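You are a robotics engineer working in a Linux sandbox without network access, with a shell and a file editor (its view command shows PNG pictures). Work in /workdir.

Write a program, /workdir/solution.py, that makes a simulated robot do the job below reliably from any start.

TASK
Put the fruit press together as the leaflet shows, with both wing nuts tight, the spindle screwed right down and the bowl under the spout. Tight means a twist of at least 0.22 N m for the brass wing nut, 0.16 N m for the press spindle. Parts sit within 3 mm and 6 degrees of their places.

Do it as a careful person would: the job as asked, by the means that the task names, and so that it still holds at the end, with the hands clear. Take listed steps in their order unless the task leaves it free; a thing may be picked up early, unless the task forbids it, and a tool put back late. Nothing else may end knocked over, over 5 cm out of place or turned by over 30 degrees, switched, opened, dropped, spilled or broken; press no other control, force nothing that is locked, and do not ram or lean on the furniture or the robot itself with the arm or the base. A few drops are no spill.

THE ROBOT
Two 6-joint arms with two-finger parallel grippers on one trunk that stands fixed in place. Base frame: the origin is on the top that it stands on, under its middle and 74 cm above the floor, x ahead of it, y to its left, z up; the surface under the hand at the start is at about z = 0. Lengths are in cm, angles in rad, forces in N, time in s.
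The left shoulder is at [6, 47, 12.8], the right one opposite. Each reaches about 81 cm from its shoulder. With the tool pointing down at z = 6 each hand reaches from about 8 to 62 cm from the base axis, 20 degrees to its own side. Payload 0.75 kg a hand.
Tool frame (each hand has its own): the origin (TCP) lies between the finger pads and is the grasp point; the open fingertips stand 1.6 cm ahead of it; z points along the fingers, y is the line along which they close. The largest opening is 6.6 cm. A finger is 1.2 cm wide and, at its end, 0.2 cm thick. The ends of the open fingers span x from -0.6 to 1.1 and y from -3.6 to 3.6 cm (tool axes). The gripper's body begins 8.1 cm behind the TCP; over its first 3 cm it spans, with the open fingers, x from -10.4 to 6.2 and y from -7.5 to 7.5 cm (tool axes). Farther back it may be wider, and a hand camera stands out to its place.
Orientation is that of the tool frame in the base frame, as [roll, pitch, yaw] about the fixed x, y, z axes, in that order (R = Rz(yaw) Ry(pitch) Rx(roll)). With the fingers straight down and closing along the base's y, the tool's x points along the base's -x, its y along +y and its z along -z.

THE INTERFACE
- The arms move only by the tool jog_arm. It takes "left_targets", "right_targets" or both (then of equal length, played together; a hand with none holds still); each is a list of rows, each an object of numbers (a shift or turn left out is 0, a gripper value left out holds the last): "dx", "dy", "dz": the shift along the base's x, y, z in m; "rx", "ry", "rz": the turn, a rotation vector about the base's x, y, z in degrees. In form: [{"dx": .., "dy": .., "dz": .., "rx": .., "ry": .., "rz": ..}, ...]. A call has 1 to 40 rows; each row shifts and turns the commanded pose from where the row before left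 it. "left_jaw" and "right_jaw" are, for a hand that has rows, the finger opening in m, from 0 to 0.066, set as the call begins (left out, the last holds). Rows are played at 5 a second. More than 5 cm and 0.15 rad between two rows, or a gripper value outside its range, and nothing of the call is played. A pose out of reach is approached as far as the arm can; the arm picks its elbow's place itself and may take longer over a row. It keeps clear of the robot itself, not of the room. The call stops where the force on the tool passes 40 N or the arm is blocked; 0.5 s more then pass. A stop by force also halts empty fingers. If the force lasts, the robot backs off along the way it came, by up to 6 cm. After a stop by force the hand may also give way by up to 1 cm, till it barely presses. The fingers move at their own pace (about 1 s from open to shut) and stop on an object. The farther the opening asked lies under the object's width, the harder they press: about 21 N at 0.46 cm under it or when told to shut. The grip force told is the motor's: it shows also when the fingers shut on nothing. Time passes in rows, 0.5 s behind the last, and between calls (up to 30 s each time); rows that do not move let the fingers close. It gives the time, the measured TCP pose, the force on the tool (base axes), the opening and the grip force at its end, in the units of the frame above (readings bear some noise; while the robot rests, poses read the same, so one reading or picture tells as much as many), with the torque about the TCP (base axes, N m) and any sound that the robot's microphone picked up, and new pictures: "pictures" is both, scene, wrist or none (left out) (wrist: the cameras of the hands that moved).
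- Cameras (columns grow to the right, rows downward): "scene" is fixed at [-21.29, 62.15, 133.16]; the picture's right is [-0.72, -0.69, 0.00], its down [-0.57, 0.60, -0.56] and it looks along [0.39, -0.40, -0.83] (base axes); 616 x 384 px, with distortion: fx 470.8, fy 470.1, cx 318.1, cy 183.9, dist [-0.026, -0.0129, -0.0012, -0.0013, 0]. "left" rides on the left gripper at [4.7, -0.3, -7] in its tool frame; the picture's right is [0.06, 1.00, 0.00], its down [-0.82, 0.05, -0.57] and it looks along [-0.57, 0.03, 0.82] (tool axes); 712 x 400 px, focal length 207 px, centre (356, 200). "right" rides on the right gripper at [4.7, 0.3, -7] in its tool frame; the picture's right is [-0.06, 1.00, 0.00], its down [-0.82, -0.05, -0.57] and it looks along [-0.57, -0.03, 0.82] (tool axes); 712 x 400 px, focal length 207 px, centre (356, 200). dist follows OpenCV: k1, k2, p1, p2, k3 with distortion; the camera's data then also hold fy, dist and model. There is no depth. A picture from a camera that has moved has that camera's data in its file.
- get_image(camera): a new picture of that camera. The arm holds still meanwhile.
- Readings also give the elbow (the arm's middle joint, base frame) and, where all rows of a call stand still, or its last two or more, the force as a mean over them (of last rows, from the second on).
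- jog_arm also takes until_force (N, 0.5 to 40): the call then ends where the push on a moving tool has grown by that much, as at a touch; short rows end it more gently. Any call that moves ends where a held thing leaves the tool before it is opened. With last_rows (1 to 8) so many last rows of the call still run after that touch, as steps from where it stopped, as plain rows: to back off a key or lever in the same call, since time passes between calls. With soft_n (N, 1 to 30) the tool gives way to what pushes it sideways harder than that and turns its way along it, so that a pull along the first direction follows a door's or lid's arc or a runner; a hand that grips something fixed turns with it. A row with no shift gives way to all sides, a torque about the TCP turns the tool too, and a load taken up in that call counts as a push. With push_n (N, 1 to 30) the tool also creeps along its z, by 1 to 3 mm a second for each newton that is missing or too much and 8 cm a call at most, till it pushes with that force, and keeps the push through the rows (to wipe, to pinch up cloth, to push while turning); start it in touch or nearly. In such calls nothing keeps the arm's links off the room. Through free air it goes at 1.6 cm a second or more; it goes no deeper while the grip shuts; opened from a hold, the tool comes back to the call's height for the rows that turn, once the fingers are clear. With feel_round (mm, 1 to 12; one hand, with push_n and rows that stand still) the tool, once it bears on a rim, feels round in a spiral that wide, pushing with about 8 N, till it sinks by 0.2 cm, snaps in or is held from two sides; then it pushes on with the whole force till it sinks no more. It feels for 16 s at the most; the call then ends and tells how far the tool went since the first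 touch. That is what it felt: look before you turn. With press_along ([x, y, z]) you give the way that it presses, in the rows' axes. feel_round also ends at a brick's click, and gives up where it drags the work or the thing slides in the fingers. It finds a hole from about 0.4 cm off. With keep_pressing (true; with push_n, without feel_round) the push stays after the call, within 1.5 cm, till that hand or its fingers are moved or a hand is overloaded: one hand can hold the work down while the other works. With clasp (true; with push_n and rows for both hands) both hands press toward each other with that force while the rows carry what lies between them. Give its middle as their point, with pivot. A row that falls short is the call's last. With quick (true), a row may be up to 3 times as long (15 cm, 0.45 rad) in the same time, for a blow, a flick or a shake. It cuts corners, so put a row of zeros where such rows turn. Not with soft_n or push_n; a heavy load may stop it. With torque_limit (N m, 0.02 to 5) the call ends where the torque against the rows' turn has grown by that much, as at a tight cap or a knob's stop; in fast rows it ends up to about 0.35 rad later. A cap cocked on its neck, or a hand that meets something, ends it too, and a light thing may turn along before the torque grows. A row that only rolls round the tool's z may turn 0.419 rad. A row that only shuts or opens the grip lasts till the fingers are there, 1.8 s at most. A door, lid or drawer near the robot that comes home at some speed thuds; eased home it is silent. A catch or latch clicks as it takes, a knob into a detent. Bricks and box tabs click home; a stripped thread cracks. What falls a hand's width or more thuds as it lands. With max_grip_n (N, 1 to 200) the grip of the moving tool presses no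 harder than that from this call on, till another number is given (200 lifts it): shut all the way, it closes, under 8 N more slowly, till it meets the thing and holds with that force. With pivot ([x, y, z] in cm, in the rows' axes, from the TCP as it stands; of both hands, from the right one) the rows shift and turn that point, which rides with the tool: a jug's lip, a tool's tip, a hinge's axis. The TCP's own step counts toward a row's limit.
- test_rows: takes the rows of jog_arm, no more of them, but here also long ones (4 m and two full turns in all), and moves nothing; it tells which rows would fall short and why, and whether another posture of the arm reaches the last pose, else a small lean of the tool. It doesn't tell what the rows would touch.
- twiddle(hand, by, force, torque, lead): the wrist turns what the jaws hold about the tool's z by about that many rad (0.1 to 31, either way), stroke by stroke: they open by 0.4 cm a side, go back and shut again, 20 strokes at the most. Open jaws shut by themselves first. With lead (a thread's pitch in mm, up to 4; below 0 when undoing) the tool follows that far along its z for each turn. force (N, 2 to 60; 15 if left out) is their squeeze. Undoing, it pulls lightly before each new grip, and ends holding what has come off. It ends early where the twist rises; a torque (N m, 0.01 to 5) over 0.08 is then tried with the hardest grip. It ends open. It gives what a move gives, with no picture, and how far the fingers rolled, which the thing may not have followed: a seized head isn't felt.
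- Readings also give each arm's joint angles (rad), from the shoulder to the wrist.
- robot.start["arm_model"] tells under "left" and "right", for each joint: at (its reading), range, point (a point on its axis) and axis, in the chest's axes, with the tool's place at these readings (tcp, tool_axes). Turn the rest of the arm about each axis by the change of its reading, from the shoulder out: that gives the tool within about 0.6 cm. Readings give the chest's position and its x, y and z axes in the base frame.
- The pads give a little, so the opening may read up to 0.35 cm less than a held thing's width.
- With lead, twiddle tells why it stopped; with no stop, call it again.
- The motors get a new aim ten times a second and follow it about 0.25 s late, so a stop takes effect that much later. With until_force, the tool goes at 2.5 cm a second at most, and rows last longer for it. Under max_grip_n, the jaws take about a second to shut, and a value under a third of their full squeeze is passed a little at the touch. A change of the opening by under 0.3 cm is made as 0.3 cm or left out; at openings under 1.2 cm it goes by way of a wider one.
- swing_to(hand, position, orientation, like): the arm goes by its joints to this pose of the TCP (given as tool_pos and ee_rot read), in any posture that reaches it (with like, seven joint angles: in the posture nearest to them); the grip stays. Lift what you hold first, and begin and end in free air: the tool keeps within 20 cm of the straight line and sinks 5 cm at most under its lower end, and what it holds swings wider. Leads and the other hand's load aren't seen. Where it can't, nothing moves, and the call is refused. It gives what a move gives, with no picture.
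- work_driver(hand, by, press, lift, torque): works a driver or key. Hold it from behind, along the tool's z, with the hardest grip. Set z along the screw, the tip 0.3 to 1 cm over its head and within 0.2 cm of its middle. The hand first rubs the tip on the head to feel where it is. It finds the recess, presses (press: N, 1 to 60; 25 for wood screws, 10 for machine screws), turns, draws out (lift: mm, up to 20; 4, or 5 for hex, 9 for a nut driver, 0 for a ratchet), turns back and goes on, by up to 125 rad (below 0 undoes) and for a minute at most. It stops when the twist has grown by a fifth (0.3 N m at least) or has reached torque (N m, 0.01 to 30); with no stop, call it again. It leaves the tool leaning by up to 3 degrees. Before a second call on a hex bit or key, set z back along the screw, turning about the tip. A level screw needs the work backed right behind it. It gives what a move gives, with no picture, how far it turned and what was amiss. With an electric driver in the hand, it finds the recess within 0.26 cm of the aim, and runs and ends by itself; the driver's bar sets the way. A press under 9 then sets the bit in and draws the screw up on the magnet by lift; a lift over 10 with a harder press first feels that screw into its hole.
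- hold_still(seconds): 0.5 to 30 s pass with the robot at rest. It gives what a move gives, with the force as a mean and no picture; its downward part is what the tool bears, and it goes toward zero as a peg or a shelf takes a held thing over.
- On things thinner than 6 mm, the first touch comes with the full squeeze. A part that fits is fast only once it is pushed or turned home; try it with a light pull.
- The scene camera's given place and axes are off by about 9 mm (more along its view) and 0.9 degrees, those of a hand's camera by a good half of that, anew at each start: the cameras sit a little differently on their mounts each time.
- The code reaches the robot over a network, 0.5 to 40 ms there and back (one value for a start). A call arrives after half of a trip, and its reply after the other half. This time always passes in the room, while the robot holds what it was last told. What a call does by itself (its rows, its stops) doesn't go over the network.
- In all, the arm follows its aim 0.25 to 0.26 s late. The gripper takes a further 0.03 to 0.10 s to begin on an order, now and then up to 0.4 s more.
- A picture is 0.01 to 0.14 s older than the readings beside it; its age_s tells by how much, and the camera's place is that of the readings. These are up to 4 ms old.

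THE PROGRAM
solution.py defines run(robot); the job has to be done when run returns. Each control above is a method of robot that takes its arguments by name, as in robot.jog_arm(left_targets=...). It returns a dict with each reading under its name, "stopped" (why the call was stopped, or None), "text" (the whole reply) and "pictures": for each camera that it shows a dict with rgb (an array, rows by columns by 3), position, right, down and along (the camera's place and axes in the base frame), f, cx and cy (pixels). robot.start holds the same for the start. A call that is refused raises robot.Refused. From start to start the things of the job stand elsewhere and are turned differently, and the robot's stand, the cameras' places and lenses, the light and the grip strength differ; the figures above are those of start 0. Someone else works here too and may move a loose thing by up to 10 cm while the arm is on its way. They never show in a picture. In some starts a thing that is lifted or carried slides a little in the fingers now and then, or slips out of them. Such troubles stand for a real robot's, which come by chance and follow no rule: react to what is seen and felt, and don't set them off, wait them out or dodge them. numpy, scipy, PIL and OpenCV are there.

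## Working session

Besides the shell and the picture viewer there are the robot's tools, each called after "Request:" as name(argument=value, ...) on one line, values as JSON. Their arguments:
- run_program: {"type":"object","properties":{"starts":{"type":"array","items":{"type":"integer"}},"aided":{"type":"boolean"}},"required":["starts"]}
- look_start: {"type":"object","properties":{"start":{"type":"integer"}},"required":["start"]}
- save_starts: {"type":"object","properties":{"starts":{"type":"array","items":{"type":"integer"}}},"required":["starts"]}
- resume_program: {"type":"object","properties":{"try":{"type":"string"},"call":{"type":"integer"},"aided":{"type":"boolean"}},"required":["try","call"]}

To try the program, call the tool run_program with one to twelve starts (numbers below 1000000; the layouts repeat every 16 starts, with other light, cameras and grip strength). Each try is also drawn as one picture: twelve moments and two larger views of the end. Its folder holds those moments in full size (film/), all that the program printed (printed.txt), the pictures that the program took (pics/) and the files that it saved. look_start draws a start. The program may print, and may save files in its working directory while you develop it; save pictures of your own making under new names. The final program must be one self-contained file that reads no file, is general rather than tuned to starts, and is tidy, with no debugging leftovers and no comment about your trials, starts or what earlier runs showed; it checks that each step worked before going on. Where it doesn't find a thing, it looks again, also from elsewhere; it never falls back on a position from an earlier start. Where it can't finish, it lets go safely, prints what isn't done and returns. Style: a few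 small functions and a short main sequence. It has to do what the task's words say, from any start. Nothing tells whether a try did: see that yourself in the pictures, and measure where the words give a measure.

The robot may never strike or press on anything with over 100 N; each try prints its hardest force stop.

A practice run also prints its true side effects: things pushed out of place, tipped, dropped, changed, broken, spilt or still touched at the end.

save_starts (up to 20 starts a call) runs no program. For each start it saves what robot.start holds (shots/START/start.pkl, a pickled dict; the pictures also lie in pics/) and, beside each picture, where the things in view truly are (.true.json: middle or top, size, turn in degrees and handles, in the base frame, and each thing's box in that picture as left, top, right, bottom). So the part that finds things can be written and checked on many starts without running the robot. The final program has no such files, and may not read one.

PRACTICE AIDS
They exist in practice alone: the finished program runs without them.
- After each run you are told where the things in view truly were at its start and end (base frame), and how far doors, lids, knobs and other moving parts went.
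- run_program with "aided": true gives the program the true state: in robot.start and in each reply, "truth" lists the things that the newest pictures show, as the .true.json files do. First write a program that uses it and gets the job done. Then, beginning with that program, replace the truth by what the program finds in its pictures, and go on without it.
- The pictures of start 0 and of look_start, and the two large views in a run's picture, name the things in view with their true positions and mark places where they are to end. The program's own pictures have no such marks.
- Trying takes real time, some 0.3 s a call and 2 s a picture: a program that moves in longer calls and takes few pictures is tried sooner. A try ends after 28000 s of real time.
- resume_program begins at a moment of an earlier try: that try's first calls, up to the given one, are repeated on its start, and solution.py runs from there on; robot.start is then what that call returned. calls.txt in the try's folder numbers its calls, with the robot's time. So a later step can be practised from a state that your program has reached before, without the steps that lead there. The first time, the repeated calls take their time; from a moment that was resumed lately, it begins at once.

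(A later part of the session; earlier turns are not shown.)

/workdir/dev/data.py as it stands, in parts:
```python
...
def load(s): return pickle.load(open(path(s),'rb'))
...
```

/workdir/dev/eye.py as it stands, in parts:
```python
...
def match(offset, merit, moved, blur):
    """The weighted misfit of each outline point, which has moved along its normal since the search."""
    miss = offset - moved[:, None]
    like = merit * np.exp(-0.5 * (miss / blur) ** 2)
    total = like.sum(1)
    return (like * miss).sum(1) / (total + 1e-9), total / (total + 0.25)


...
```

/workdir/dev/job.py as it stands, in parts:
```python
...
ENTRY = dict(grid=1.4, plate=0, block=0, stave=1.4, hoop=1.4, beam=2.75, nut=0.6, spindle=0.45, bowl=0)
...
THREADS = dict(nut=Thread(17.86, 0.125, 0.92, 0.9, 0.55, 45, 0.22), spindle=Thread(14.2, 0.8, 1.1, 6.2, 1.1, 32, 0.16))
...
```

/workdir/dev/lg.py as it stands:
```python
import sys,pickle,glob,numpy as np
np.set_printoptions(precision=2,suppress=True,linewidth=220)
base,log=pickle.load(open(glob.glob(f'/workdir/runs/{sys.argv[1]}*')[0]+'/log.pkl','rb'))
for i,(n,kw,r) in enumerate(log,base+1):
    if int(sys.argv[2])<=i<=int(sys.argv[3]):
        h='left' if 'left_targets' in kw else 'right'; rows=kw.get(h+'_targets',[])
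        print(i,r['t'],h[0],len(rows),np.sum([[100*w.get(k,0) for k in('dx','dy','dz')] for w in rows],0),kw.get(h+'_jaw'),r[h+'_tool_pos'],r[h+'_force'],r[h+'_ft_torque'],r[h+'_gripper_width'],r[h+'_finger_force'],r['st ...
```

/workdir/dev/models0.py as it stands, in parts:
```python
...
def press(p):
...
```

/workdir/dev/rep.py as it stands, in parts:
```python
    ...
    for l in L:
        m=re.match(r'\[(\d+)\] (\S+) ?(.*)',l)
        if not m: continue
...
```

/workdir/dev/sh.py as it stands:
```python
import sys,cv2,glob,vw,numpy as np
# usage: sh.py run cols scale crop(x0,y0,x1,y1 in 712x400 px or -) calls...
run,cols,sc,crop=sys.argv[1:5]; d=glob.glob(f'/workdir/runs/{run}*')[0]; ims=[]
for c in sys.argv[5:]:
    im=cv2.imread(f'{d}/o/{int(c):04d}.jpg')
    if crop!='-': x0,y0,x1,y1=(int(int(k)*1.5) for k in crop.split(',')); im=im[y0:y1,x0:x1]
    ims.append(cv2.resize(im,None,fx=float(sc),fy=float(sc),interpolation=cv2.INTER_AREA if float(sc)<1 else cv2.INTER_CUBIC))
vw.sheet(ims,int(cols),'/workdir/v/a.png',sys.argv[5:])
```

```bash
cd /workdir; python3 dev/rep.py 031
```

```text
031_start6 grl8 L8(2) plR40(2) blL48(2) stL16w(2) L32(2) L8 L0 L8(2) L8 L0 L8 hoL8 ber8 L24 nuR24 s16 r0 L0(3) s14 spR47 R47 R47 R47 R1(2) s14 boL24(4)
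   195 stave SLID [0.47 0.61 0.61 0.57] [ 0.3 -0. 4.5 -1. -0.9 -0.4] hang -4.5 t1
   562 nut MISHAP fork blocked [-2. 0.8 8.4 0.5 -0.4 0.1] [0.9 0.6 1.6]
   613 nut MISHAP fork blocked [-0.9 0.5 10.7 0.8 -0.6 0.5] [-1.8 -2.5 -0.4]
   662 nut MISHAP fork blocked [-4.3 -5.6 16.8 0.2 -0.2 -0.2] [-2.8 -4.4 -2. ]
   900 spindle MISHAP the arm fell short [37.85 2.43 39.72] T [38. 2.7 36.4] y-125 t2 f32.6
   904 spindle SLID [0.44 0.59 0.37 0.52] [-0.2 0.1 1.1 0.2 -0.5 2.5] hang -3.6 t3
   923 spindle MISHAP the arm fell short [37.67 1.84 39.95] T [37.5 2.2 36.6] y-123 t6 f32.6
   945 spindle MISHAP stopped in row 6 (right hand): the held thing left the tool [ 44.54 -39.85 12.24] T [ 43.8 -40.8 3.7] y79 t0 f0.0
   949 spindle RELOCATE spindle [ 44.42 -40.6 9. ] (array([ 44.48, -40.52, 3.6 ]), array([-0.03, -0.02, 1. ])) T [ 43.8 -40.8 3.6] y79 t0 f0.0
   963 spindle MISHAP stopped in row 17 (right hand): the held thing left the tool [ 45.32 -39.53 18.95] T [ 44.8 -40.9 3.7] y80 t4 f-0.1
   967 spindle RELOCATE spindle [ 45.19 -40.17 15.81] (array([ 51.09, -44.05, 1.1 ]), array([ 0.92, -0.4 , 0. ])) T [ 50.4 -43.8 1.1] y65 t90 f-0.5
   988 spindle !! '' stopped in row 3 (right hand): the force on the tool passed its limit at 40 N (the readings are from after the stop) []
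   999 spindle SLID [0.37 0.41 0.17 0.52] [ 0.8 -0.9 0.5 -0.2 1.2 -13. ] 
031_start7 grL8(3) plR40(3) blr16 L0 stL16w L32 L0(2) L8 L8 L8(7) L0 L8 hoL8 ber0 L8 nuR24 s15 r0 L8 s13 spR48 s11 boR24(2)
   119 block SLID [0.62 0.62 0.62 0.55] [ 0.2 0. -0.6 0.3 1.6 0. ] hang -1.3 t1
   265 stave SLID [0.66 0.65 0.66 0.58] [-0. -0. 0. -0.1 0.1 0. ] hang -3.9 t0
   318 stave SLID [0.58 0.65 0.62 0.58] [-0. -0.1 2.9 0.4 4.1 -0.3] hang -4.2 t0
   442 hoop SLID [0.54 0.59 0.59 0.52] [-0. -0.1 0.7 1.3 -0.2 -0.3] hang -2.1 t2
   444 hoop SLID [0.47 0.57 0.56 0.5 ] [ 0.1 -0. 1.7 1.2 -0.4 0. ] hang -2.2 t2
   447 hoop SLID [0.52 0.59 0.59 0.53] [-0. 0. 0.2 0.8 -0.1 0. ] hang -2.2 t1
   542 nut MISHAP fork blocked [-3.3 -4.1 17.6 0.3 -0.1 0. ] [0.1 0.9 1.7]
   658 nut MISHAP fork blocked [-0.5 -1.5 9.9 0.5 -0.4 -0.5] [-4. -5.4 -4.4]
   689 nut MISHAP fork blocked [-1.1 -0.5 11.2 0.5 -0.6 -0. ] [-3. -4.5 -2.8]
   761 nut SLID [0.5 0.62 0.62 0.55] [ 0.1 0.2 0.4 -0.2 0.3 4. ] hang -0.8 t0
   916 spindle SLID [0.37 0.55 0.29 0.3 ] [ 0.3 -0.1 -3.2 -1.4 0.2 1.1] 
   995 spindle MISHAP fork blocked [-16.6 -1. 21.2 4.4 1.6 -0.1] [-6.3 2.1 4.8]
031_start8 grl8 R8 plR8 blR8(2) stl8w R16w R48(11) l8 R0 l8 R8(2) l8 R8(3) l8 R8(2) L32 R24 l8 R8(3) hol8 R8 beR8 nuR24 s19 R8 s14 spR6 s12 boR16(3)
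   182 stave SLID [0.5 0.51 0.51 0.47] [ 0.1 0. 4.4 -0. 0.1 -0.1] hang -3.9 t1
   191 stave SLID [0.49 0.53 0.49 0.46] [-0.1 0. -4.5 0.1 6.2 -0.1] hang -3.9 t1
   437 stave SLID [0.57 0.64 0.64 0.57] [ 0.2 0. -0.5 0.6 1.6 -0.2] hang -3.8 t2
   517 stave MISHAP no free way [43.6 21.06 11.54] T [44.5 21.1 7.6] y-86 t0 f3.6
   520 stave SLID [0.64 0.65 0.66 0.55] [-0.1 -0.1 0. -0.4 -0.1 -0.3] hang -4.0 t2
   638 hoop SLID [0.59 0.56 0.59 0.52] [-0.2 0.1 0.6 -1.1 -0. -0.2] hang -2.0 t2
   855 nut MISHAP fork blocked [-0.7 -0.3 8.5 -0.7 -0.4 0.2] [-4.2 5.8 -1.7]
   953 nut MISHAP fork blocked [-20.1 5.7 3.6 1.2 2.5 -1.1] [-12.1 8.3 7.3]
031_start9 grL16 L16 plR16(2) blR16 stL32w(3) L16(3) l16 R24(4) L24 L32(2) L8(2) L8 L24 hoL8 beR24 nuR8 s13 R48(2) s13 spR28 s11 boR24(2)
   21 grid MISHAP the arm fell short [18.11 36.62 6.4 ] T [18.7 35.1 0.8] y-127 t0 f0.0
   25 grid RELOCATE grid [17.58 35.43 0.78] (array([17.79, 35.45, 0.78]), array([-0., 0., 1.])) T [18.7 35.1 0.8] y-127 t0 f0.0
   39 grid SLID [0.55 0.56 0.56 0.49] [ 0.1 -0.2 -0.5 -0.9 -1.8 -0.2] hang -1.9 t0
   134 stave SLID [0.57 0.58 0.4 0.51] [ 0. 0. -0.1 0.3 1.3 0.2] hang -4.4 t1
   402 stave SLID [0.63 0.64 0.65 0.54] [ 0.1 -0.2 0.2 0.2 -0.6 -0.1] hang -4.1 t1
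031_start10 grL16 plR8 blR8(2) stL16 L24 L16(2) L40w(7) L24 L16(2) L40 l16 R0 l16 R8 hoL16 beR8(2) nuR16
   31 grid SLID [0.43 0.6 0.6 0.54] [ 0.1 -0.1 -0.2 2.1 -5.2 0.1] hang -1.7 t5
   77 block SLID [0.68 0.68 0.65 0.61] [-0.6 0.1 0.3 -0. 2.3 0.1] hang -1.0 t0
   203 stave SLID [0.44 0.47 0.41 0.43] [-0.2 0.1 -1.2 0.6 1.5 -0.5] hang -4.2 t2
   212 stave SLID [0.56 0.58 0.57 0.53] [-0.4 0. 0.3 -0. 2.5 0.1] hang -4.3 t0
   338 stave MISHAP no free way [41.21 15.56 11.51] T [39.9 16. 7.6] y-56 t0 f3.6
   341 stave SLID [0.66 0.69 0.61 0.6 ] [-0.3 -0.1 -1.2 -0.1 1.1 0.2] hang -4.0 t1
   429 stave SLID [0.65 0.66 0.66 0.59] [ 0.4 -0. 0. 0.1 -0.4 0.3] hang -3.7 t1
   455 hoop SLID [0.32 0.46 0.37 0.4 ] [ 0.3 0.1 -0.4 -0.1 -7.8 0.2] hang -1.7 t7
   533 nut !! '' None ['heard: thud']
   534 nut MISHAP the nut is not where it was put [ 35.79 -17.26 23.66] T [ 20.1 -32.5 0.9] y116 t90 f0.0
   544 nut RELOCATE on press nut 0.11 [ 4.3 1.3 -4.4 1.3 -6.7 -0.8] T [ 20.1 -32.5 0.9] y116 t90 f0.0
   583 nut RELOCATE nut [ 36.18 -17.49 20.27] None T [ 20.1 -32.5 0.9] y116 t90 f0.0
```

```bash
cd /workdir; ex(){ awk -v a=$2 -v b=$3 -F'[][]' '$2>=a && $2<=b' runs/$1/notes.txt | cut -c1-165; echo; }; ex 031_start10 508 534; ex 031_start6 885 1005 | grep -v "press\|spot"
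```

```text
[510] press 0.42 [-1.1  0.6 -0.8  0.1 -0.1  0.2]
[510] measure beam 0.62 [ 0.12 -0.02 16.59] 89.91 0.16 T [ 0.1  0.1 17.6] y-90 t0 f16.5
[510] KEPT beam0
[510] PLAN nut 5.31 right 1.84 tilt 16 [  0.   -11.81  18.65] True
[510] travel right [1.8, 2.7, 3.1] 31
[512] spot nut 0.72 [ 0.7  0.6 -0.5  0.1  0.   0.7]
[514] spot nut 0.72 [ 0.4  0.3 -0.9  0.1 -0.  -0.3]
[517] at grasp [ 0.2 -0.6  0.8  0.1  0.  -0.3] [0.3 2.5 2.1]
[519] width 1.69
[521] held [0.72 0.69 0.69 0.62] [ 0.3  0.   0.3  0.4  0.1 -0.5] hang -1.1 t1
[521] travel right [1.0, 2.7, 0.8] 22
[523] held [0.52 0.49 0.49 0.43] [ 0.  -0.  -0.  -0.   0.   0.1] hang -1.1 t1
[523] press 0.54 [-1.1 -0.1 -1.4 -0.3 -0.2  0.3]
[525] hover [ 0.7 -0.7  0.9 -0.1 -0.4 -0.3] T [  0.  -11.7  21.2] y135 t1 f20.1
[526] held [0.53 0.5  0.5  0.43] [-0.  -0.1 -0.   0.   0.  -0. ] hang -1.1 t1
[526] press 0.55 [-0.3  0.1  3.7 -0.2 -0.   0.2]
[530] hover [-0.1  0.1  0.2 -0.  -0.6  0.4] T [  0.  -11.7  21.2] y136 t1 f20.1
[531] lower -0.15 [-0.6  0.5  1.7 -0.  -0.4  0.2] [-0.4  1.4  8.3] T [ -0.1 -11.7  20.4] y135 t1 f19.3
[533] !! '' None ['heard: thud']
[534] press 0.55 [ 0.  -0.2  2.4 -0.1  0.2  0.1]
[534] measure nut 0.12 [  0.14 -11.85  19.3 ] 134.75 0.74 T [-15.9 -27.5   0.9] y116 t90 f0.0
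[534] MISHAP the nut is not where it was put [ 35.79 -17.26  23.66] T [ 20.1 -32.5   0.9] y116 t90 f0.0
[534] travel right [2.5] 12

[887] measure nut 0.56 [ 0.05 11.86 17.82] 155.7 0.46 T [ 0.  11.8 18.9] y-24 t0 f17.9
[887] KEPT nut1t
[887] PLAN spindle 7.94 right 2.2 tilt 47 [ 0.   0.  18.3] True
[887] travel left [1.0, 3.1] 15
[888] travel right [3.1] 18
[895] at grasp [-0.5  0.  -0.1  0.3 -0.1  0.2] [ 4.4  2.7 -0.6]
[897] width 2.11
[899] held [0.59 0.56 0.32 0.49] [-0.3 -0.2 -0.1 -0.4 -0.3  0.1] hang -3.4 t0
[899] travel right [0.2, 3.1, 1.2] 46
[900] MISHAP the arm fell short [37.85  2.43 39.72] T [38.   2.7 36.4] y-125 t2 f32.6
[901] travel right [3.1, 0.2] 41
[904] SLID [0.44 0.59 0.37 0.52] [-0.2  0.1  1.1  0.2 -0.5  2.5] hang -3.6 t3
[906] hover [-0.  -0.5 -0.6 -0.2 -0.2 -0.4] T [  2.1 -50.9   3.8] y79 t3 f0.1
[907] lower -0.1 [-0.1 -0.4  2.2 -0.3 -0.7 -0.5] [1.4 1.1 4.9] T [  2.1 -50.9   3.6] y79 t3 f-0.2
[910] PLAN spindle 12.45 right 2.2 tilt 47 [ 0.   0.  18.3] True
[910] travel right [1.9, 3.1] 3
[918] at grasp [ 0.1 -0.1  0.6  0.  -0.4 -0. ] [ 3.4  1.7 -0.8]
[920] width 2.11
[922] held [0.6  0.57 0.32 0.5 ] [-0.3 -0.2 -0.1  0.3 -0.3  0.1] hang -3.5 t1
[922] travel right [0.1, 3.1, 1.2] 46
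[923] MISHAP the arm fell short [37.67  1.84 39.95] T [37.5  2.2 36.6] y-123 t6 f32.6
[924] travel right [3.1, 0.1] 35
[926] held [0.6  0.57 0.34 0.5 ] [-0.   0.   0.  -0.1 -0.  -0. ] hang -3.4 t1
[928] hover [-0.1 -2.2 -2.9  0.1  0.1  0.3] T [  2.1 -51.1   3.6] y79 t3 f-0.2
[929] lower -0.1 [-0.8 -1.9  2.  -0.3 -0.1 -0.3] [-3.2 -4.2  1.9] T [  2.1 -51.    3.6] y78 t2 f-0.1
[932] PLAN spindle 16.95 right 2.2 tilt 47 [ 0.   0.  18.3] True
[932] travel right [1.9] 2
[940] at grasp [-0.2 -0.1  0.   0.9  0.   0.1] [-0.9 -0.5 -1.8]
[942] width 2.11
[944] held [0.61 0.57 0.35 0.51] [-0.2 -0.2 -0.5 -0.4 -0.3  0.3] hang -3.5 t1
[944] travel right [0.4, 2.2, 1.2] 50
[945] !! '' stopped in row 6 (right hand): the held thing left the tool; the commanded pose is now the measured one []
[945] MISHAP stopped in row 6 (right hand): the held thing left the tool; the commanded pose is now the measured one [ 44.54 -39.85  12.24] T [ 43.8 -40.8   3.7] y79
[947] travel right [3.1] 16
[949] RELOCATE spindle [ 44.42 -40.6    9.  ] (array([ 44.48, -40.52,   3.6 ]), array([-0.03, -0.02,  1.  ])) T [ 43.8 -40.8   3.6] y79 t0 f0.0
[949] PLAN spindle 16.91 right 2.2 tilt 47 [ 0.   0.  18.3] True
[949] travel right [3.1] 16
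[958] at grasp [ 0.1  0.1 -0.8 -0.2 -0.1 -0.1] [ 3.9  1.2 -0.5]
[960] width 2.11
[962] held [0.57 0.53 0.31 0.46] [-0.1 -0.2 -0.3 -0.  -0.   0.1] hang -3.4 t1
[962] travel right [0.4, 3.1, 1.2] 52
[963] !! '' stopped in row 17 (right hand): the held thing left the tool; the commanded pose is now the measured one ['heard: thud']
[963] MISHAP stopped in row 17 (right hand): the held thing left the tool; the commanded pose is now the measured one [ 45.32 -39.53  18.95] T [ 44.8 -40.9   3.7] y8
[965] travel right [3.1] 16
[967] RELOCATE spindle [ 45.19 -40.17  15.81] (array([ 51.09, -44.05,   1.1 ]), array([ 0.92, -0.4 ,  0.  ])) T [ 50.4 -43.8   1.1] y65 t90 f-0.5
[967] PLAN spindle 6.12 right 1.4 tilt 1 [ 0.   0.  18.3] True
[967] travel right [3.1] 25
[977] at grasp [-0.2 -0.8 -0.5  0.1 -0.2 -0.3] [0.  0.6 0.9]
[979] width 1.29
[981] held [0.66 0.63 0.63 0.56] [ 0.   0.1 -0.2 -1.   0.1  0.6] hang -0.8 t90
[981] travel right [0.4, 2.7, 1.2] 39
[983] held [0.62 0.59 0.21 0.52] [-0.  -0.  -0.  -0.  -0.   0.1] 
[985] hover [ 0.7 -0.9 -1.3 -0.4  0.4  0.2] 
[986] held [0.65 0.62 0.21 0.55] [-0.1  0.   0.  -0.  -0.   0. ] 
[988] !! '' stopped in row 3 (right hand): the force on the tool passed its limit at 40 N (the readings are from after the stop); the commanded pose is now the measu
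[988] hover [-2.  -0.3 -4.7 -0.8 -0.   0.3] 
[989] lower -0.15 [-0.7  0.7  2.3  0.8  0.3  0.4] [-3.9 -3.9 -0.1] 
[990] lower -0.15 [-0.3  0.4  2.3  0.4 -0.4  0.1] [0.3 0.1 1.6] 
[993] caught -0.0 [3.8 6.9 0.5]
[994] caught -0.0 [ 3.6  8.1 -0.6]
[995] caught 0.02 [ 2.9  4.3 -4.2]
[996] caught 0.18 [ 0.6  1.4 -3.9]
[997] caught 0.98 [ 0.1  0.4 -4.5]
[999] SLID [0.37 0.41 0.17 0.52] [  0.8  -0.9   0.5  -0.2   1.2 -13. ] 
[1004] hover [-0.4 -0.6 -0.9 -0.7 -0.2 -0.1] 
[1005] lower -0.15 [ 0.1 -0.1  1.8  0.3 -0.5  0.2] [0.7 6.7 4.1] 
```

```bash
cd /workdir/dev; python3 lg.py 031_start6 985 998 | cut -c1-150; python3 - <<'E'
import pickle,re
for run,calls in (('031_start6',(900,988)),('031_start9',(21,))):
    base,log=pickle.load(open(f'/workdir/runs/{run}/log.pkl','rb'))
    for i in calls:
        n,kw,r=log[i-1]; h='left' if 'left_targets' in kw else 'right'
        print(i,len(kw[h+'_targets']),[l for l in r['text'].split('\n') if not re.match(r'(t:|left_|right_|chest)',l)],r[h+'_joint angles'],log[i-2][2][h+'_joint angles'])
E
cat old.py; python3 sh.py 031_start6 2 0.55 - 986 999
```

```text
985 1939.6 r 3 [-0.06  0.04 -0.96] None [40.12, 10.3, 22.77] [0.3, 0.4, -0.4] [0.02, 0.01, -0.03] 1.29 33.3 None
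986 1940.3 r 1 [0 0 0] None [40.13, 10.3, 22.75] [0.0, -0.7, 0.7] [0.01, -0.05, -0.05] 1.29 33.0 None
987 1941.6 r 3 [-0.56  0.38 -0.9 ] None [40.06, 10.38, 21.76] [1.2, 1.3, 0.7] [-0.03, 0.08, 0.08] 1.29 32.9 None
988 1942.7 r 3 [ 0.08 -0.05  0.32] None [39.94, 10.35, 21.54] [-0.9, -2.2, -1.2] [-0.02, 0.02, -0.06] 1.29 32.9 stopped in row 3 (right hand): the for
989 1943.8 r 3 [ 0.74 -0.36 -0.45] None [40.08, 10.37, 21.43] [-3.9, -3.9, -0.1] [-0.08, 0.09, -0.08] 1.27 33.0 None
990 1944.9 r 3 [-0.5   0.3  -0.38] None [40.08, 10.37, 21.43] [0.3, 0.1, 1.6] [0.11, 0.21, 0.0] 1.27 32.3 None
991 1946.0 r 3 [-0.06 -0.09 -0.92] None [40.07, 10.36, 21.42] [4.9, 7.8, 5.7] [0.13, 0.14, -0.05] 1.27 33.5 None
992 1948.1 r 8 [-0.01 -0.1   0.19] None [40.04, 10.4, 21.45] [3.0, 2.4, 4.7] [0.13, -0.03, 0.2] 1.29 33.1 None
993 1949.2 r 3 [-0.04 -0.09  1.74] None [40.05, 10.4, 21.45] [3.8, 6.9, 0.5] [0.13, -0.19, -0.07] 1.29 32.8 None
994 1950.3 r 3 [ 0.01 -0.01  0.62] None [40.05, 10.4, 21.45] [3.6, 8.1, -0.6] [0.24, -0.1, -0.02] 1.29 33.1 None
995 1951.5 r 3 [ 0.   -0.02  0.61] None [40.05, 10.4, 21.47] [2.9, 4.3, -4.2] [0.18, -0.13, -0.03] 1.29 32.9 None
996 1952.6 r 3 [ 0.01 -0.01  0.74] None [40.02, 10.4, 21.63] [0.6, 1.4, -3.9] [0.1, 0.09, 0.06] 1.29 32.5 None
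997 1953.7 r 3 [ 0.01 -0.02  0.72] None [40.07, 10.37, 22.43] [0.1, 0.4, -4.5] [0.02, 0.0, 0.07] 1.27 32.6 None
998 1954.8 r 3 [ 0.01 -0.02  0.78] None [40.1, 10.35, 23.21] [0.4, 0.4, -3.7] [-0.03, -0.04, 0.04] 1.27 32.7 None
900 40 ['right hand out of reach, approached as far as the arm can: row 35 (row 35: the arm is stretched; short by 1.2 cm and 0.052 rad)', "right joints allow a turn about the tool's z of: [2.967, -3.142]"] [1.021, 0.614, 0.0, 0.241, -0.075, 1.508, 0.079] [0.497, 0.496, 0.0, 1.576, -0.649, 1.667, 2.438]
988 3 ["right joints allow a turn about the tool's z of: [4.189, -1.745]", 'stops so far: 1, the hardest at 40 N', 'stopped in row 3 (right hand): the force on the tool passed its limit at 40 N (the readings are from after the stop); the commanded pose is now the measured one'] [1.29, 0.761, 0.0, 1.121, -1.784, 1.026, -1.192] [1.286, 0.757, 0.0, 1.121, -1.785, 1.019, -1.178]
21 10 ["left hand out of reach, approached as far as the arm can: row 5 (row 5: the arm would meet the robot's body; short by 0.4 cm and 0.0 rad)", "left joints allow a turn about the tool's z of: [1.047, -4.887]"] [0.389, -0.464, 0.0, 2.625, 0.305, 1.025, -1.859] [0.326, -0.531, 0.0, 2.527, 0.278, 1.203, -1.857]
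"""views of an earlier run, rebuilt from its pictures, its log and a kept bench"""
import sys,pickle,glob,json
from job import *
D.on=False
class Old:
    def __init__(s,run,bench):
        s.dir=glob.glob(f'/workdir/runs/{run}*')[0]; s.base,s.log=pickle.load(open(s.dir+'/log.pkl','rb'))
        s.b=pickle.load(open(bench if '/' in bench else s.dir+'/'+bench+'.pkl','rb'))[1]
        fs=sorted([f for f in glob.glob(s.dir+'/pics/*.png') if not f.split('/')[-1].startswith('000')],key=lambda f:int(f.split('/')[-1].split('_')[0]))
        calls=[i for i,(n,kw,r) in enumerate(s.log,s.base+1) if kw.get('pictures')]
        # a call with several chunks shows a picture for each
        s.pic=dict(zip(calls[::-1],fs[::-1]))
    def reply(s,i): return s.log[i-s.base-1][2]
    def view(s,i):
        f=s.pic[i]; h=f[:-4].split('_')[-1]; p=json.load(open(f[:-4]+'.json')); p['rgb']=cv2.imread(f)[:,:,::-1]
        r=dict(s.reply(i)); r['pictures']={h:p}; s.b.link.reply=r
        return s.b.arms[h=='right'].view()
def draw(v,bodies,others=(),s=1.5,crop=None):
    import vw
    im=vw.big(vw.up(np.clip(v.rgb,0,255),.6),s)
    for i,(sh,T) in enumerate(bodies):
        L=outline(v,sh,T,bodies[:i]+bodies[i+1:]+list(others),gap=4)
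        for u,w in (v.size-.5-L['uv'])*s-.5: cv2.circle(im,(int(u*4),int(w*4)),4,((255,255,0),(0,255,255),(255,0,255))[i%3],-1,cv2.LINE_AA,2)
    return im if crop is None else im[int(crop[1]*s):int(crop[3]*s),int(crop[0]*s):int(crop[2]*s)]
```

View /workdir/v/a.png

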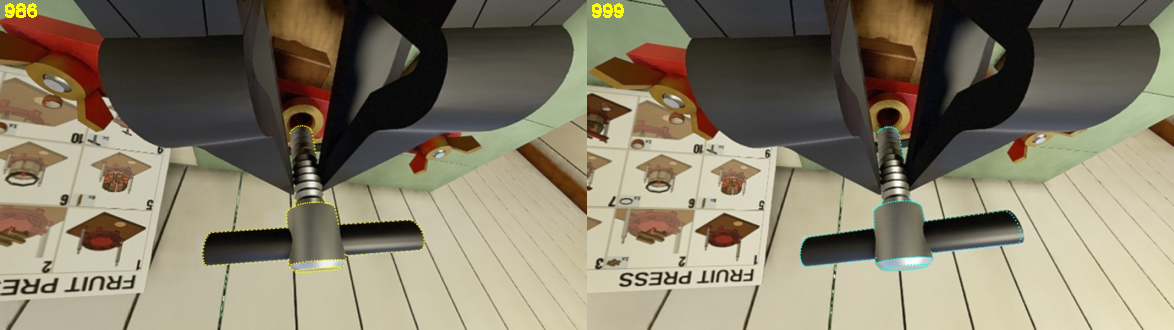

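```bash
cd /workdir/dev; cat > e1.py <<'E'
"""true error of first final hovers against the press sighting's offset"""
import re,glob,sys,collections
from job import *
def nums(s): return np.array([float(x) for x in re.findall(r'-?\d+\.?\d*',s)])
R=collections.defaultdict(list)
for d in sorted(sum((glob.glob(f'/workdir/runs/{r}_*') for r in sys.argv[1:]),[])):
    for l in open(d+'/notes.txt'):
        m=re.match(r'\[(\d+)\] (\S+) ?(.*)',l)
        if not m: continue
        i,k,r=m.groups()
        if k=='PLAN': kind=r.split()[0]; goal=nums(r[r.index('['):r.index(']')]); last='True' in r; n=0; press=None
        if k=='press': press=nums(r[r.index('['):])
        if k=='hover' and last and press is not None and kind!='beam':
            n+=1
            if n==2 and ' T ' in r:
                res=nums(r[:r.index(']')]); t=nums(r[r.index(' T '):]); want=goal+[0,0,ENTRY[kind]+.35]
                err=(np.r_[t[:2],t[5]]-want)*10-res[:3]
                off=press[:3]+10*np.cross(np.radians(press[3:]),want-[0,0,10])
                if abs(err).max()<12: R[kind].append(np.r_[err,off,t[4]])
for k,v in R.items():
    v=np.array(v); print(k,len(v),'err mean',v[:,:3].mean(0),'sd',v[:,:3].std(0),'max',abs(v[:,:3]).max(0),'| no sight mean',(v[:,:3]-v[:,3:6]).mean(0),'sd',(v[:,:3]-v[:,3:6]).std(0),'| half',(v[:,:3]-v[:,3:6]/2).std(0))
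print(np.array(R['nut']))
E
python3 e1.py 025 031
```

```text
grid 11 err mean [ 0.22 -0.05 -0.25] sd [0.24 0.31 0.67] max [0.6 0.5 1.6] | no sight mean [ 0.46 -0.11 -1.53] sd [0.47 0.43 1.34] | half [0.34 0.32 0.91]
plate 11 err mean [ 0.04  0.1  -0.6 ] sd [0.57 0.4  0.53] max [1.1 0.8 1.9] | no sight mean [-0.07  0.05 -1.94] sd [0.61 0.53 1.08] | half [0.56 0.46 0.74]
block 11 err mean [-0.06 -0.11 -0.41] sd [0.31 0.4  0.39] max [0.7 0.8 0.9] | no sight mean [-0.07 -0.19 -1.29] sd [0.5  0.7  0.86] | half [0.36 0.52 0.57]
stave 89 err mean [-0.05 -0.11 -0.04] sd [0.55 0.59 0.87] max [1.5 1.7 4.4] | no sight mean [ 0.03 -0.19 -1.3 ] sd [0.63 0.64 1.25] | half [0.57 0.58 0.93]
hoop 11 err mean [ 0.02 -0.09 -0.71] sd [0.43 0.33 0.96] max [0.7 0.7 2.2] | no sight mean [-0.   -0.26 -2.09] sd [0.66 0.57 1.28] | half [0.47 0.39 1.07]
nut 17 err mean [-0.14 -0.07  0.82] sd [0.68 0.78 1.42] max [1.3 2.  4.8] | no sight mean [-0.21  0.1  -0.72] sd [0.93 0.7  0.94] | half [0.75 0.71 1.11]
bowl 7 err mean [ 0.47  0.26 -0.6 ] sd [0.57 0.52 0.23] max [1.5 1.1 1. ] | no sight mean [-0.25 -0.09 -1.42] sd [0.81 0.88 0.56] | half [0.66 0.61 0.27]
spindle 4 err mean [-0.75  0.8  -1.6 ] sd [0.63 0.44 1.23] max [1.6 1.3 2.6] | no sight mean [-1.29  0.85 -2.2 ] sd [0.94 0.53 0.98] | half [0.74 0.39 0.98]
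[[ 0.9   1.2   2.9   0.52 -0.4   3.02  0.  ]
 [-0.1  -0.    1.4  -0.79 -0.16  1.31  0.  ]
 [ 0.4  -0.4   0.2  -0.24  0.24  0.99  1.  ]
 [-0.1   0.2  -1.7   0.1  -0.2   0.7   2.  ]
 [ 1.2   0.6   1.4  -0.36 -0.2   0.92  0.  ]
 [-0.6   0.4   0.8   0.47  0.17  0.81  1.  ]
 [-1.3  -2.    0.6   0.07 -1.24  1.71  0.  ]
 [-1.1  -0.6   1.8   0.33 -0.26  2.51  1.  ]
 [ 0.1   1.    4.8   0.11  0.44  4.11  1.  ]
 [-0.1   0.1  -0.5  -0.33  0.1   2.1   0.  ]
 [-1.   -0.6   1.2  -0.91 -0.1   0.82  1.  ]
 [-1.   -1.   -0.1   1.15 -0.67  0.79  1.  ]
 [ 0.   -0.2   0.4  -0.13 -0.06  0.59  0.  ]
 [ 0.   -0.7  -0.1  -0.49  0.3   0.7   1.  ]
 [ 0.2  -0.4   1.1  -0.29 -0.03  1.82  0.  ]
 [-0.3   0.8   0.1   0.7  -0.13  1.81  1.  ]
 [ 0.5   0.4  -0.3   1.34 -0.74  1.51  1.  ]]
```

```bash
cd /workdir/dev; cat > e2.py <<'E'
import re,glob,sys,collections
from job import *
def nums(s): return np.array([float(x) for x in re.findall(r'-?\d+\.?\d*',s)])
R=collections.defaultdict(list)
for d in sorted(sum((glob.glob(f'/workdir/runs/{r}_*') for r in sys.argv[1:]),[])):
    H={'left':[],'right':[]}
    for l in open(d+'/notes.txt'):
        m=re.match(r'\[(\d+)\] (\S+) ?(.*)',l)
        if not m: continue
        i,k,r=m.groups()
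        if k=='PLAN': kind=r.split()[0]; arm=r.split()[2]; goal=nums(r[r.index('['):r.index(']')]); last='True' in r; n=0; P=[]
        if k=='press' and 'turned' not in prev and (n<2 or kind not in THREADS): P.append(nums(r[r.index('['):])); H[arm].append(P[-1])
        prev=k
        if k=='hover' and last and P and kind!='beam':
            n+=1
            if n==2 and ' T ' in r:
                res=nums(r[:r.index(']')]); t=nums(r[r.index(' T '):]); want=goal+[0,0,ENTRY[kind]+.35]
                err=(np.r_[t[:2],t[5]]-want)*10-res[:3]
                off=lambda p:p[:3]+10*np.cross(np.radians(p[3:]),want-[0,0,10])
                a,b,h=off(P[0]),off(P[1]),np.median([off(p) for p in H[arm]],0)
                e0=err-b
                if abs(err).max()<12: R[kind if kind in('stave','nut') else 'rest'].append([e0+b,e0+(a+b)/2,e0+np.median([a,b,h],0),e0+(a+b+h)/3,e0+h])
for k,v in R.items():
    v=np.array(v)
    for j,n in enumerate(('last','mean2','median3','mean3','history')): print(k,n,np.sqrt((v[:,j]**2).mean(0)),abs(v[:,j]).max(0))
E
python3 e2.py 025 031; ex(){ awk -v a=$2 -v b=$3 -F'[][]' '$2>=a && $2<=b' ../runs/$1/notes.txt | cut -c1-135; echo; }; ex 031_start8 150 235 | grep "PLAN\|hover\|lower\|SLID" | head -40
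```

```text
rest last [0.53 0.46 0.96] [1.6 1.3 2.6]
rest mean2 [0.54 0.46 0.91] [1.55 1.7  2.25]
rest median3 [0.56 0.46 0.9 ] [1.9  1.52 2.3 ]
rest mean3 [0.54 0.48 0.92] [1.83 1.64 2.37]
rest history [0.62 0.6  0.95] [2.5  1.56 2.7 ]
stave last [0.55 0.6  0.88] [1.5 1.7 4.4]
stave mean2 [0.55 0.58 0.84] [1.31 1.62 4.33]
stave median3 [0.56 0.57 0.83] [1.5  1.61 4.25]
stave mean3 [0.55 0.58 0.81] [1.36 1.62 4.14]
stave history [0.57 0.62 0.81] [1.5  1.61 3.78]
nut last [0.69 0.78 1.64] [1.3 2.  4.8]
nut mean2 [0.63 0.8  1.29] [1.3  1.72 2.35]
nut median3 [0.65 0.74 0.95] [1.3  1.43 1.8 ]
nut mean3 [0.62 0.72 1.07] [1.26 1.46 1.87]
nut history [0.66 0.68 0.77] [1.21 1.36 1.39]
[157] hover [-2.2  0.5 -6.4 -0.6  0.8  0.4] T [ 2.4  6.3 12.8] y-112 t1 f8.8
[160] hover [-0.   0.2  0.3  0.1 -0.1  0.3] T [ 2.5  6.2 12.2] y-112 t1 f8.2
[161] lower 0.8 [-0.5 -1.   4.6 -0.1  0.  -0.2] [4.5 4.7 0.6] T [ 2.5  6.2 10.9] y-112 t1 f6.9
[162] lower -0.15 [-0.  -1.1  1.4 -0.1 -0.1  0.3] [3.7 4.5 1.2] T [ 2.5  6.2 10.6] y-112 t2 f6.6
[165] PLAN stave 7.55 right 1.2 tilt 48 [6.29 2.61 6.4 ] True
[181] hover [-0.6  0.9  0.4  0.   0.   0. ] T [ 6.3  2.7 13.5] y22 t1 f9.5
[182] SLID [0.5  0.51 0.51 0.47] [ 0.1  0.   4.4 -0.   0.1 -0.1] hang -3.9 t1
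[187] hover [ 1.8  0.8  4.1  0.5 -0.3  0.4] T [ 6.5  2.7 13.1] y23 t2 f9.0
[188] lower 0.8 [ 5.   1.4 11.3  0.6 -0.9 -0.3] [0.7 0.6 0.7] T [ 6.8  2.7 12.1] y22 t2 f8.0
[189] lower -0.15 [ 3.3  4.1  8.6  1.3 -0.6 -0.6] [6.1 1.2 9.8] T [ 6.6  2.7 11.8] y22 t1 f7.8
[191] SLID [0.49 0.53 0.49 0.46] [-0.1  0.  -4.5  0.1  6.2 -0.1] hang -3.9 t1
[196] hover [-0.9  0.1 -3.8  0.   0.5  0.2] T [ 6.2  2.8 11.8] y23 t5 f7.6
[197] lower 0.8 [-0.2  0.4 11.6  0.1 -0.2 -0.2] [5.3 1.4 2.1] T [ 6.2  2.8 11.6] y22 t5 f7.5
[203] hover [-0.4 -0.5  3.7  0.3 -0.2  0.1] T [ 6.3  2.6 12.6] y22 t5 f8.4
[204] lower 0.8 [ 2.3  2.5 14.7  1.  -0.5 -0.5] [2.9 1.3 6. ] T [ 6.5  2.8 12. ] y22 t5 f7.8
[211] hover [-0.7 -0.4 -0.5 -0.3 -0.1  0.2] T [ 6.2  2.8 12.1] y22 t4 f8.0
[212] lower 0.8 [-0.3  1.  12.5  0.4  0.  -0. ] [-3.2 -2.3  3.3] T [ 6.2  2.9 11.7] y22 t4 f7.5
[218] hover [ 0.7 -0.3  2.   0.3 -0.1 -0.1] T [ 6.5  2.7 12.3] y22 t4 f8.2
[219] lower 0.8 [-0.5  0.2 13.8  0.5  0.1  0. ] [-3.4 -2.9  5.5] T [ 6.3  2.7 11.8] y22 t4 f7.7
[225] hover [-0.5  0.1 -0.5 -0.2 -0.1 -0. ] T [ 6.1  2.7 12.1] y22 t3 f8.0
[226] lower 0.8 [-0.3  0.  12.8  0.3 -0.4  0.2] [1.6 0.3 3.1] T [ 6.2  2.6 11.7] y22 t4 f7.5
[232] hover [-0.3 -0.4 -0.7  0.1  0.  -0.6] T [ 6.4  2.4 12.1] y22 t4 f7.9
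[233] lower 0.8 [ 0.1  1.2 14.   0.3 -0.4  0.2] [-3.4 -2.3  1.8] T [ 6.4  2.5 11.8] y23 t4 f7.7
```

```bash
cd /workdir/dev; ex(){ awk -v a=$2 -v b=$3 -F'[][]' '$2>=a && $2<=b' ../runs/$1/notes.txt | grep -v press| cut -c1-135; echo; }; ex 031_start8 930 965; python3 lg.py 031_start8 946 954 | cut -c1-130;  ex 031_start7 975 1010;  python3 lg.py 031_start7 989 996 | cut -c1-130; grep -h "measure nut" ../runs/031_start8/notes.txt | head -2 | cut -c1-120
```

```text
[930] turned 50.98 [ 1.5  1.9 -2.2] [-1.6  1.3 -0.2] [0.03, -0.04, 0.06] 2.4
[934] measure nut 0.6 [ 0.11 11.82 17.86] 167.1 0.37 T [ 0.  11.8 19.1] y167 t0 f18.0
[941] fork 14 [ 0.3 -0.4 -0.4 -0.1  0.   0.3] -39.33
[942] turned 92.26 [ 2.7  0.5 -3.9] [ 2.2 -1.9  0.2] [-0.05, -0.03, 0.07] 2.43
[946] measure nut 0.58 [ 0.04 11.76 17.88] 77.84 0.26 T [ 0.  11.8 19. ] y78 t0 f18.0
[953] MISHAP fork blocked [-20.1   5.7   3.6   1.2   2.5  -1.1] [-12.1   8.3   7.3]
[956] measure nut 0.5 [ 0.03 11.85 17.77] 78.41 0.14 T [ 0.  11.8 19. ] y78 t0 f18.0
[960] fork 14 [-0.4  1.3  2.7  0.2  0.1 -0.1] -130.18
[961] turned 179.95 [-2.5  1.4  2.1] [-2.4  3.4 -2.7] [-0.05, -0.01, 0.07] 2.37
[965] measure nut 0.42 [ 0.06 11.85 17.81] -96.25 0.14 T [ 0.  11.8 19. ] y-96 t0 f17.9

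946 1826.5 l 1 [0 0 0] None [39.52, 3.05, 22.4] [0.2, 1.4, -0.2] [-0.03, -0.01, -0.04] 3.42 0.0 None
947 1835.4 l 40 [ 0.44 -0.73  0.08] None [39.75, 2.02, 22.14] [0.7, -0.6, -1.7] [-0.04, 0.0, -0.04] 3.42 0.1 None
948 1843.9 l 40 [ 0.01 -0.01  0.  ] None [39.71, 2.38, 23.05] [-1.0, 2.9, -0.1] [-0.02, 0.01, -0.09] 3.42 0.1 None
949 1847.1 l 40 [ 0.01 -0.01  0.  ] None [39.5, 2.66, 22.74] [0.3, 1.1, 0.5] [-0.03, -0.02, -0.07] 3.42 0.0 None
950 1847.8 l 19 [ 1.01 -0.35 -0.34] None [39.4, 2.83, 22.73] [-0.5, 0.7, 0.6] [-0.07, 0.01, -0.07] 3.42 0.1 None
951 1856.3 l 40 [ 0.37 -0.35  0.  ] None [38.38, 3.08, 22.16] [-0.5, -0.6, -0.4] [-0.05, -0.04, -0.06] 3.42 0.1 None
952 1864.9 l 40 [ 0.12 -0.8  -0.64] None [38.36, 2.39, 20.92] [-0.3, 0.3, -0.1] [-0.03, -0.04, -0.06] 3.42 0.0 None
953 1868.6 l 16 [ 1.94 -0.29 -0.38] None [38.56, 2.18, 20.7] [-12.1, 8.3, 7.3] [0.33, 0.29, 0.11] 3.14 0.1 None
954 1870.3 l 6 [-0.09  0.07  1.56] None [40.4, 2.55, 22.54] [-4.4, 5.1, -2.2] [-0.05, -0.03, -0.02] 3.42 0.1 None
[978] measure spindle 0.67 [ 0.08 -0.01 16.87] -158.13 0.16 
[984] fork 6 [-0.9 -0.5 -1.5 -0.1  0.3 -0.1] -66.28
[985] turned 131.91 [2.8 3.5 4.8] [ 4.3 -2.7 -1.4] [-0.2, -0.2, 0.11] 2.7
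[989] measure spindle 0.63 [-0.01 -0.07 16.66] 84.91 0.17 
[995] MISHAP fork blocked [-16.6  -1.   21.2   4.4   1.6  -0.1] [-6.3  2.1  4.8]
[998] measure spindle 0.59 [ 0.09 -0.01 16.57] -127.97 0.36 
[1006] fork 4 [-0.3  0.6 -0.3  0.1 -0.  -0.2] -96.32
[1007] turned 194.43 [-1.   2.6  6.2] [-3.7  1.2 -4.3] [-0.03, -0.03, 0.06] 2.52

989 1966.1 l 1 [0 0 0] None [40.29, 10.68, 24.65] [7.9, -5.1, -6.9] [-0.26, -0.22, -0.12] 3.98 6.9 None
990 1975.0 l 40 [0.58 0.01 0.86] None [39.84, 10.82, 26.38] [0.4, 0.1, 0.7] [-0.02, 0.06, 0.0] 3.7 0.0 None
991 1983.6 l 40 [ 0.01 -0.01  0.03] None [40.22, 10.9, 25.53] [3.4, -2.9, 0.5] [-0.01, -0.01, -0.03] 3.7 0.1 None
992 1991.3 l 40 [ 0.   -0.    0.01] None [39.66, 11.28, 26.34] [-1.7, 1.8, 0.3] [-0.07, -0.03, -0.04] 3.7 0.0 None
993 1992.2 l 13 [ 1.45 -0.69 -1.02] None [39.67, 11.18, 26.34] [0.5, 0.5, 0.7] [0.06, 0.03, -0.04] 3.7 0.1 None
994 2000.8 l 40 [ 0.39 -0.27 -1.17] None [39.36, 10.56, 25.67] [-0.1, -5.0, 11.8] [-0.1, -0.09, -0.11] 3.65 0.0 None
995 2003.1 l 9 [-0.19 -0.43 -0.32] None [39.19, 10.23, 25.63] [-6.3, 2.1, 4.8] [-0.09, -0.14, -0.1] 3.65 0.0 None
996 2004.1 l 2 [-0.06 -0.59  0.24] None [39.48, 10.21, 25.65] [-6.4, 5.1, 3.0] [-0.08, -0.11, 0.04] 3.65 0.1 None
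[736] measure nut 0.6 [-0.   11.91 18.64] 58.95 0.96 T [ 0.  11.8 19.7] y-121 t0 f18.7
[739] measure nut 0.52 [ 0.08 11.85 18.48] 58.99 0.85 T [ 0.  11.8 19.7] y-121 t0 f18.7
```

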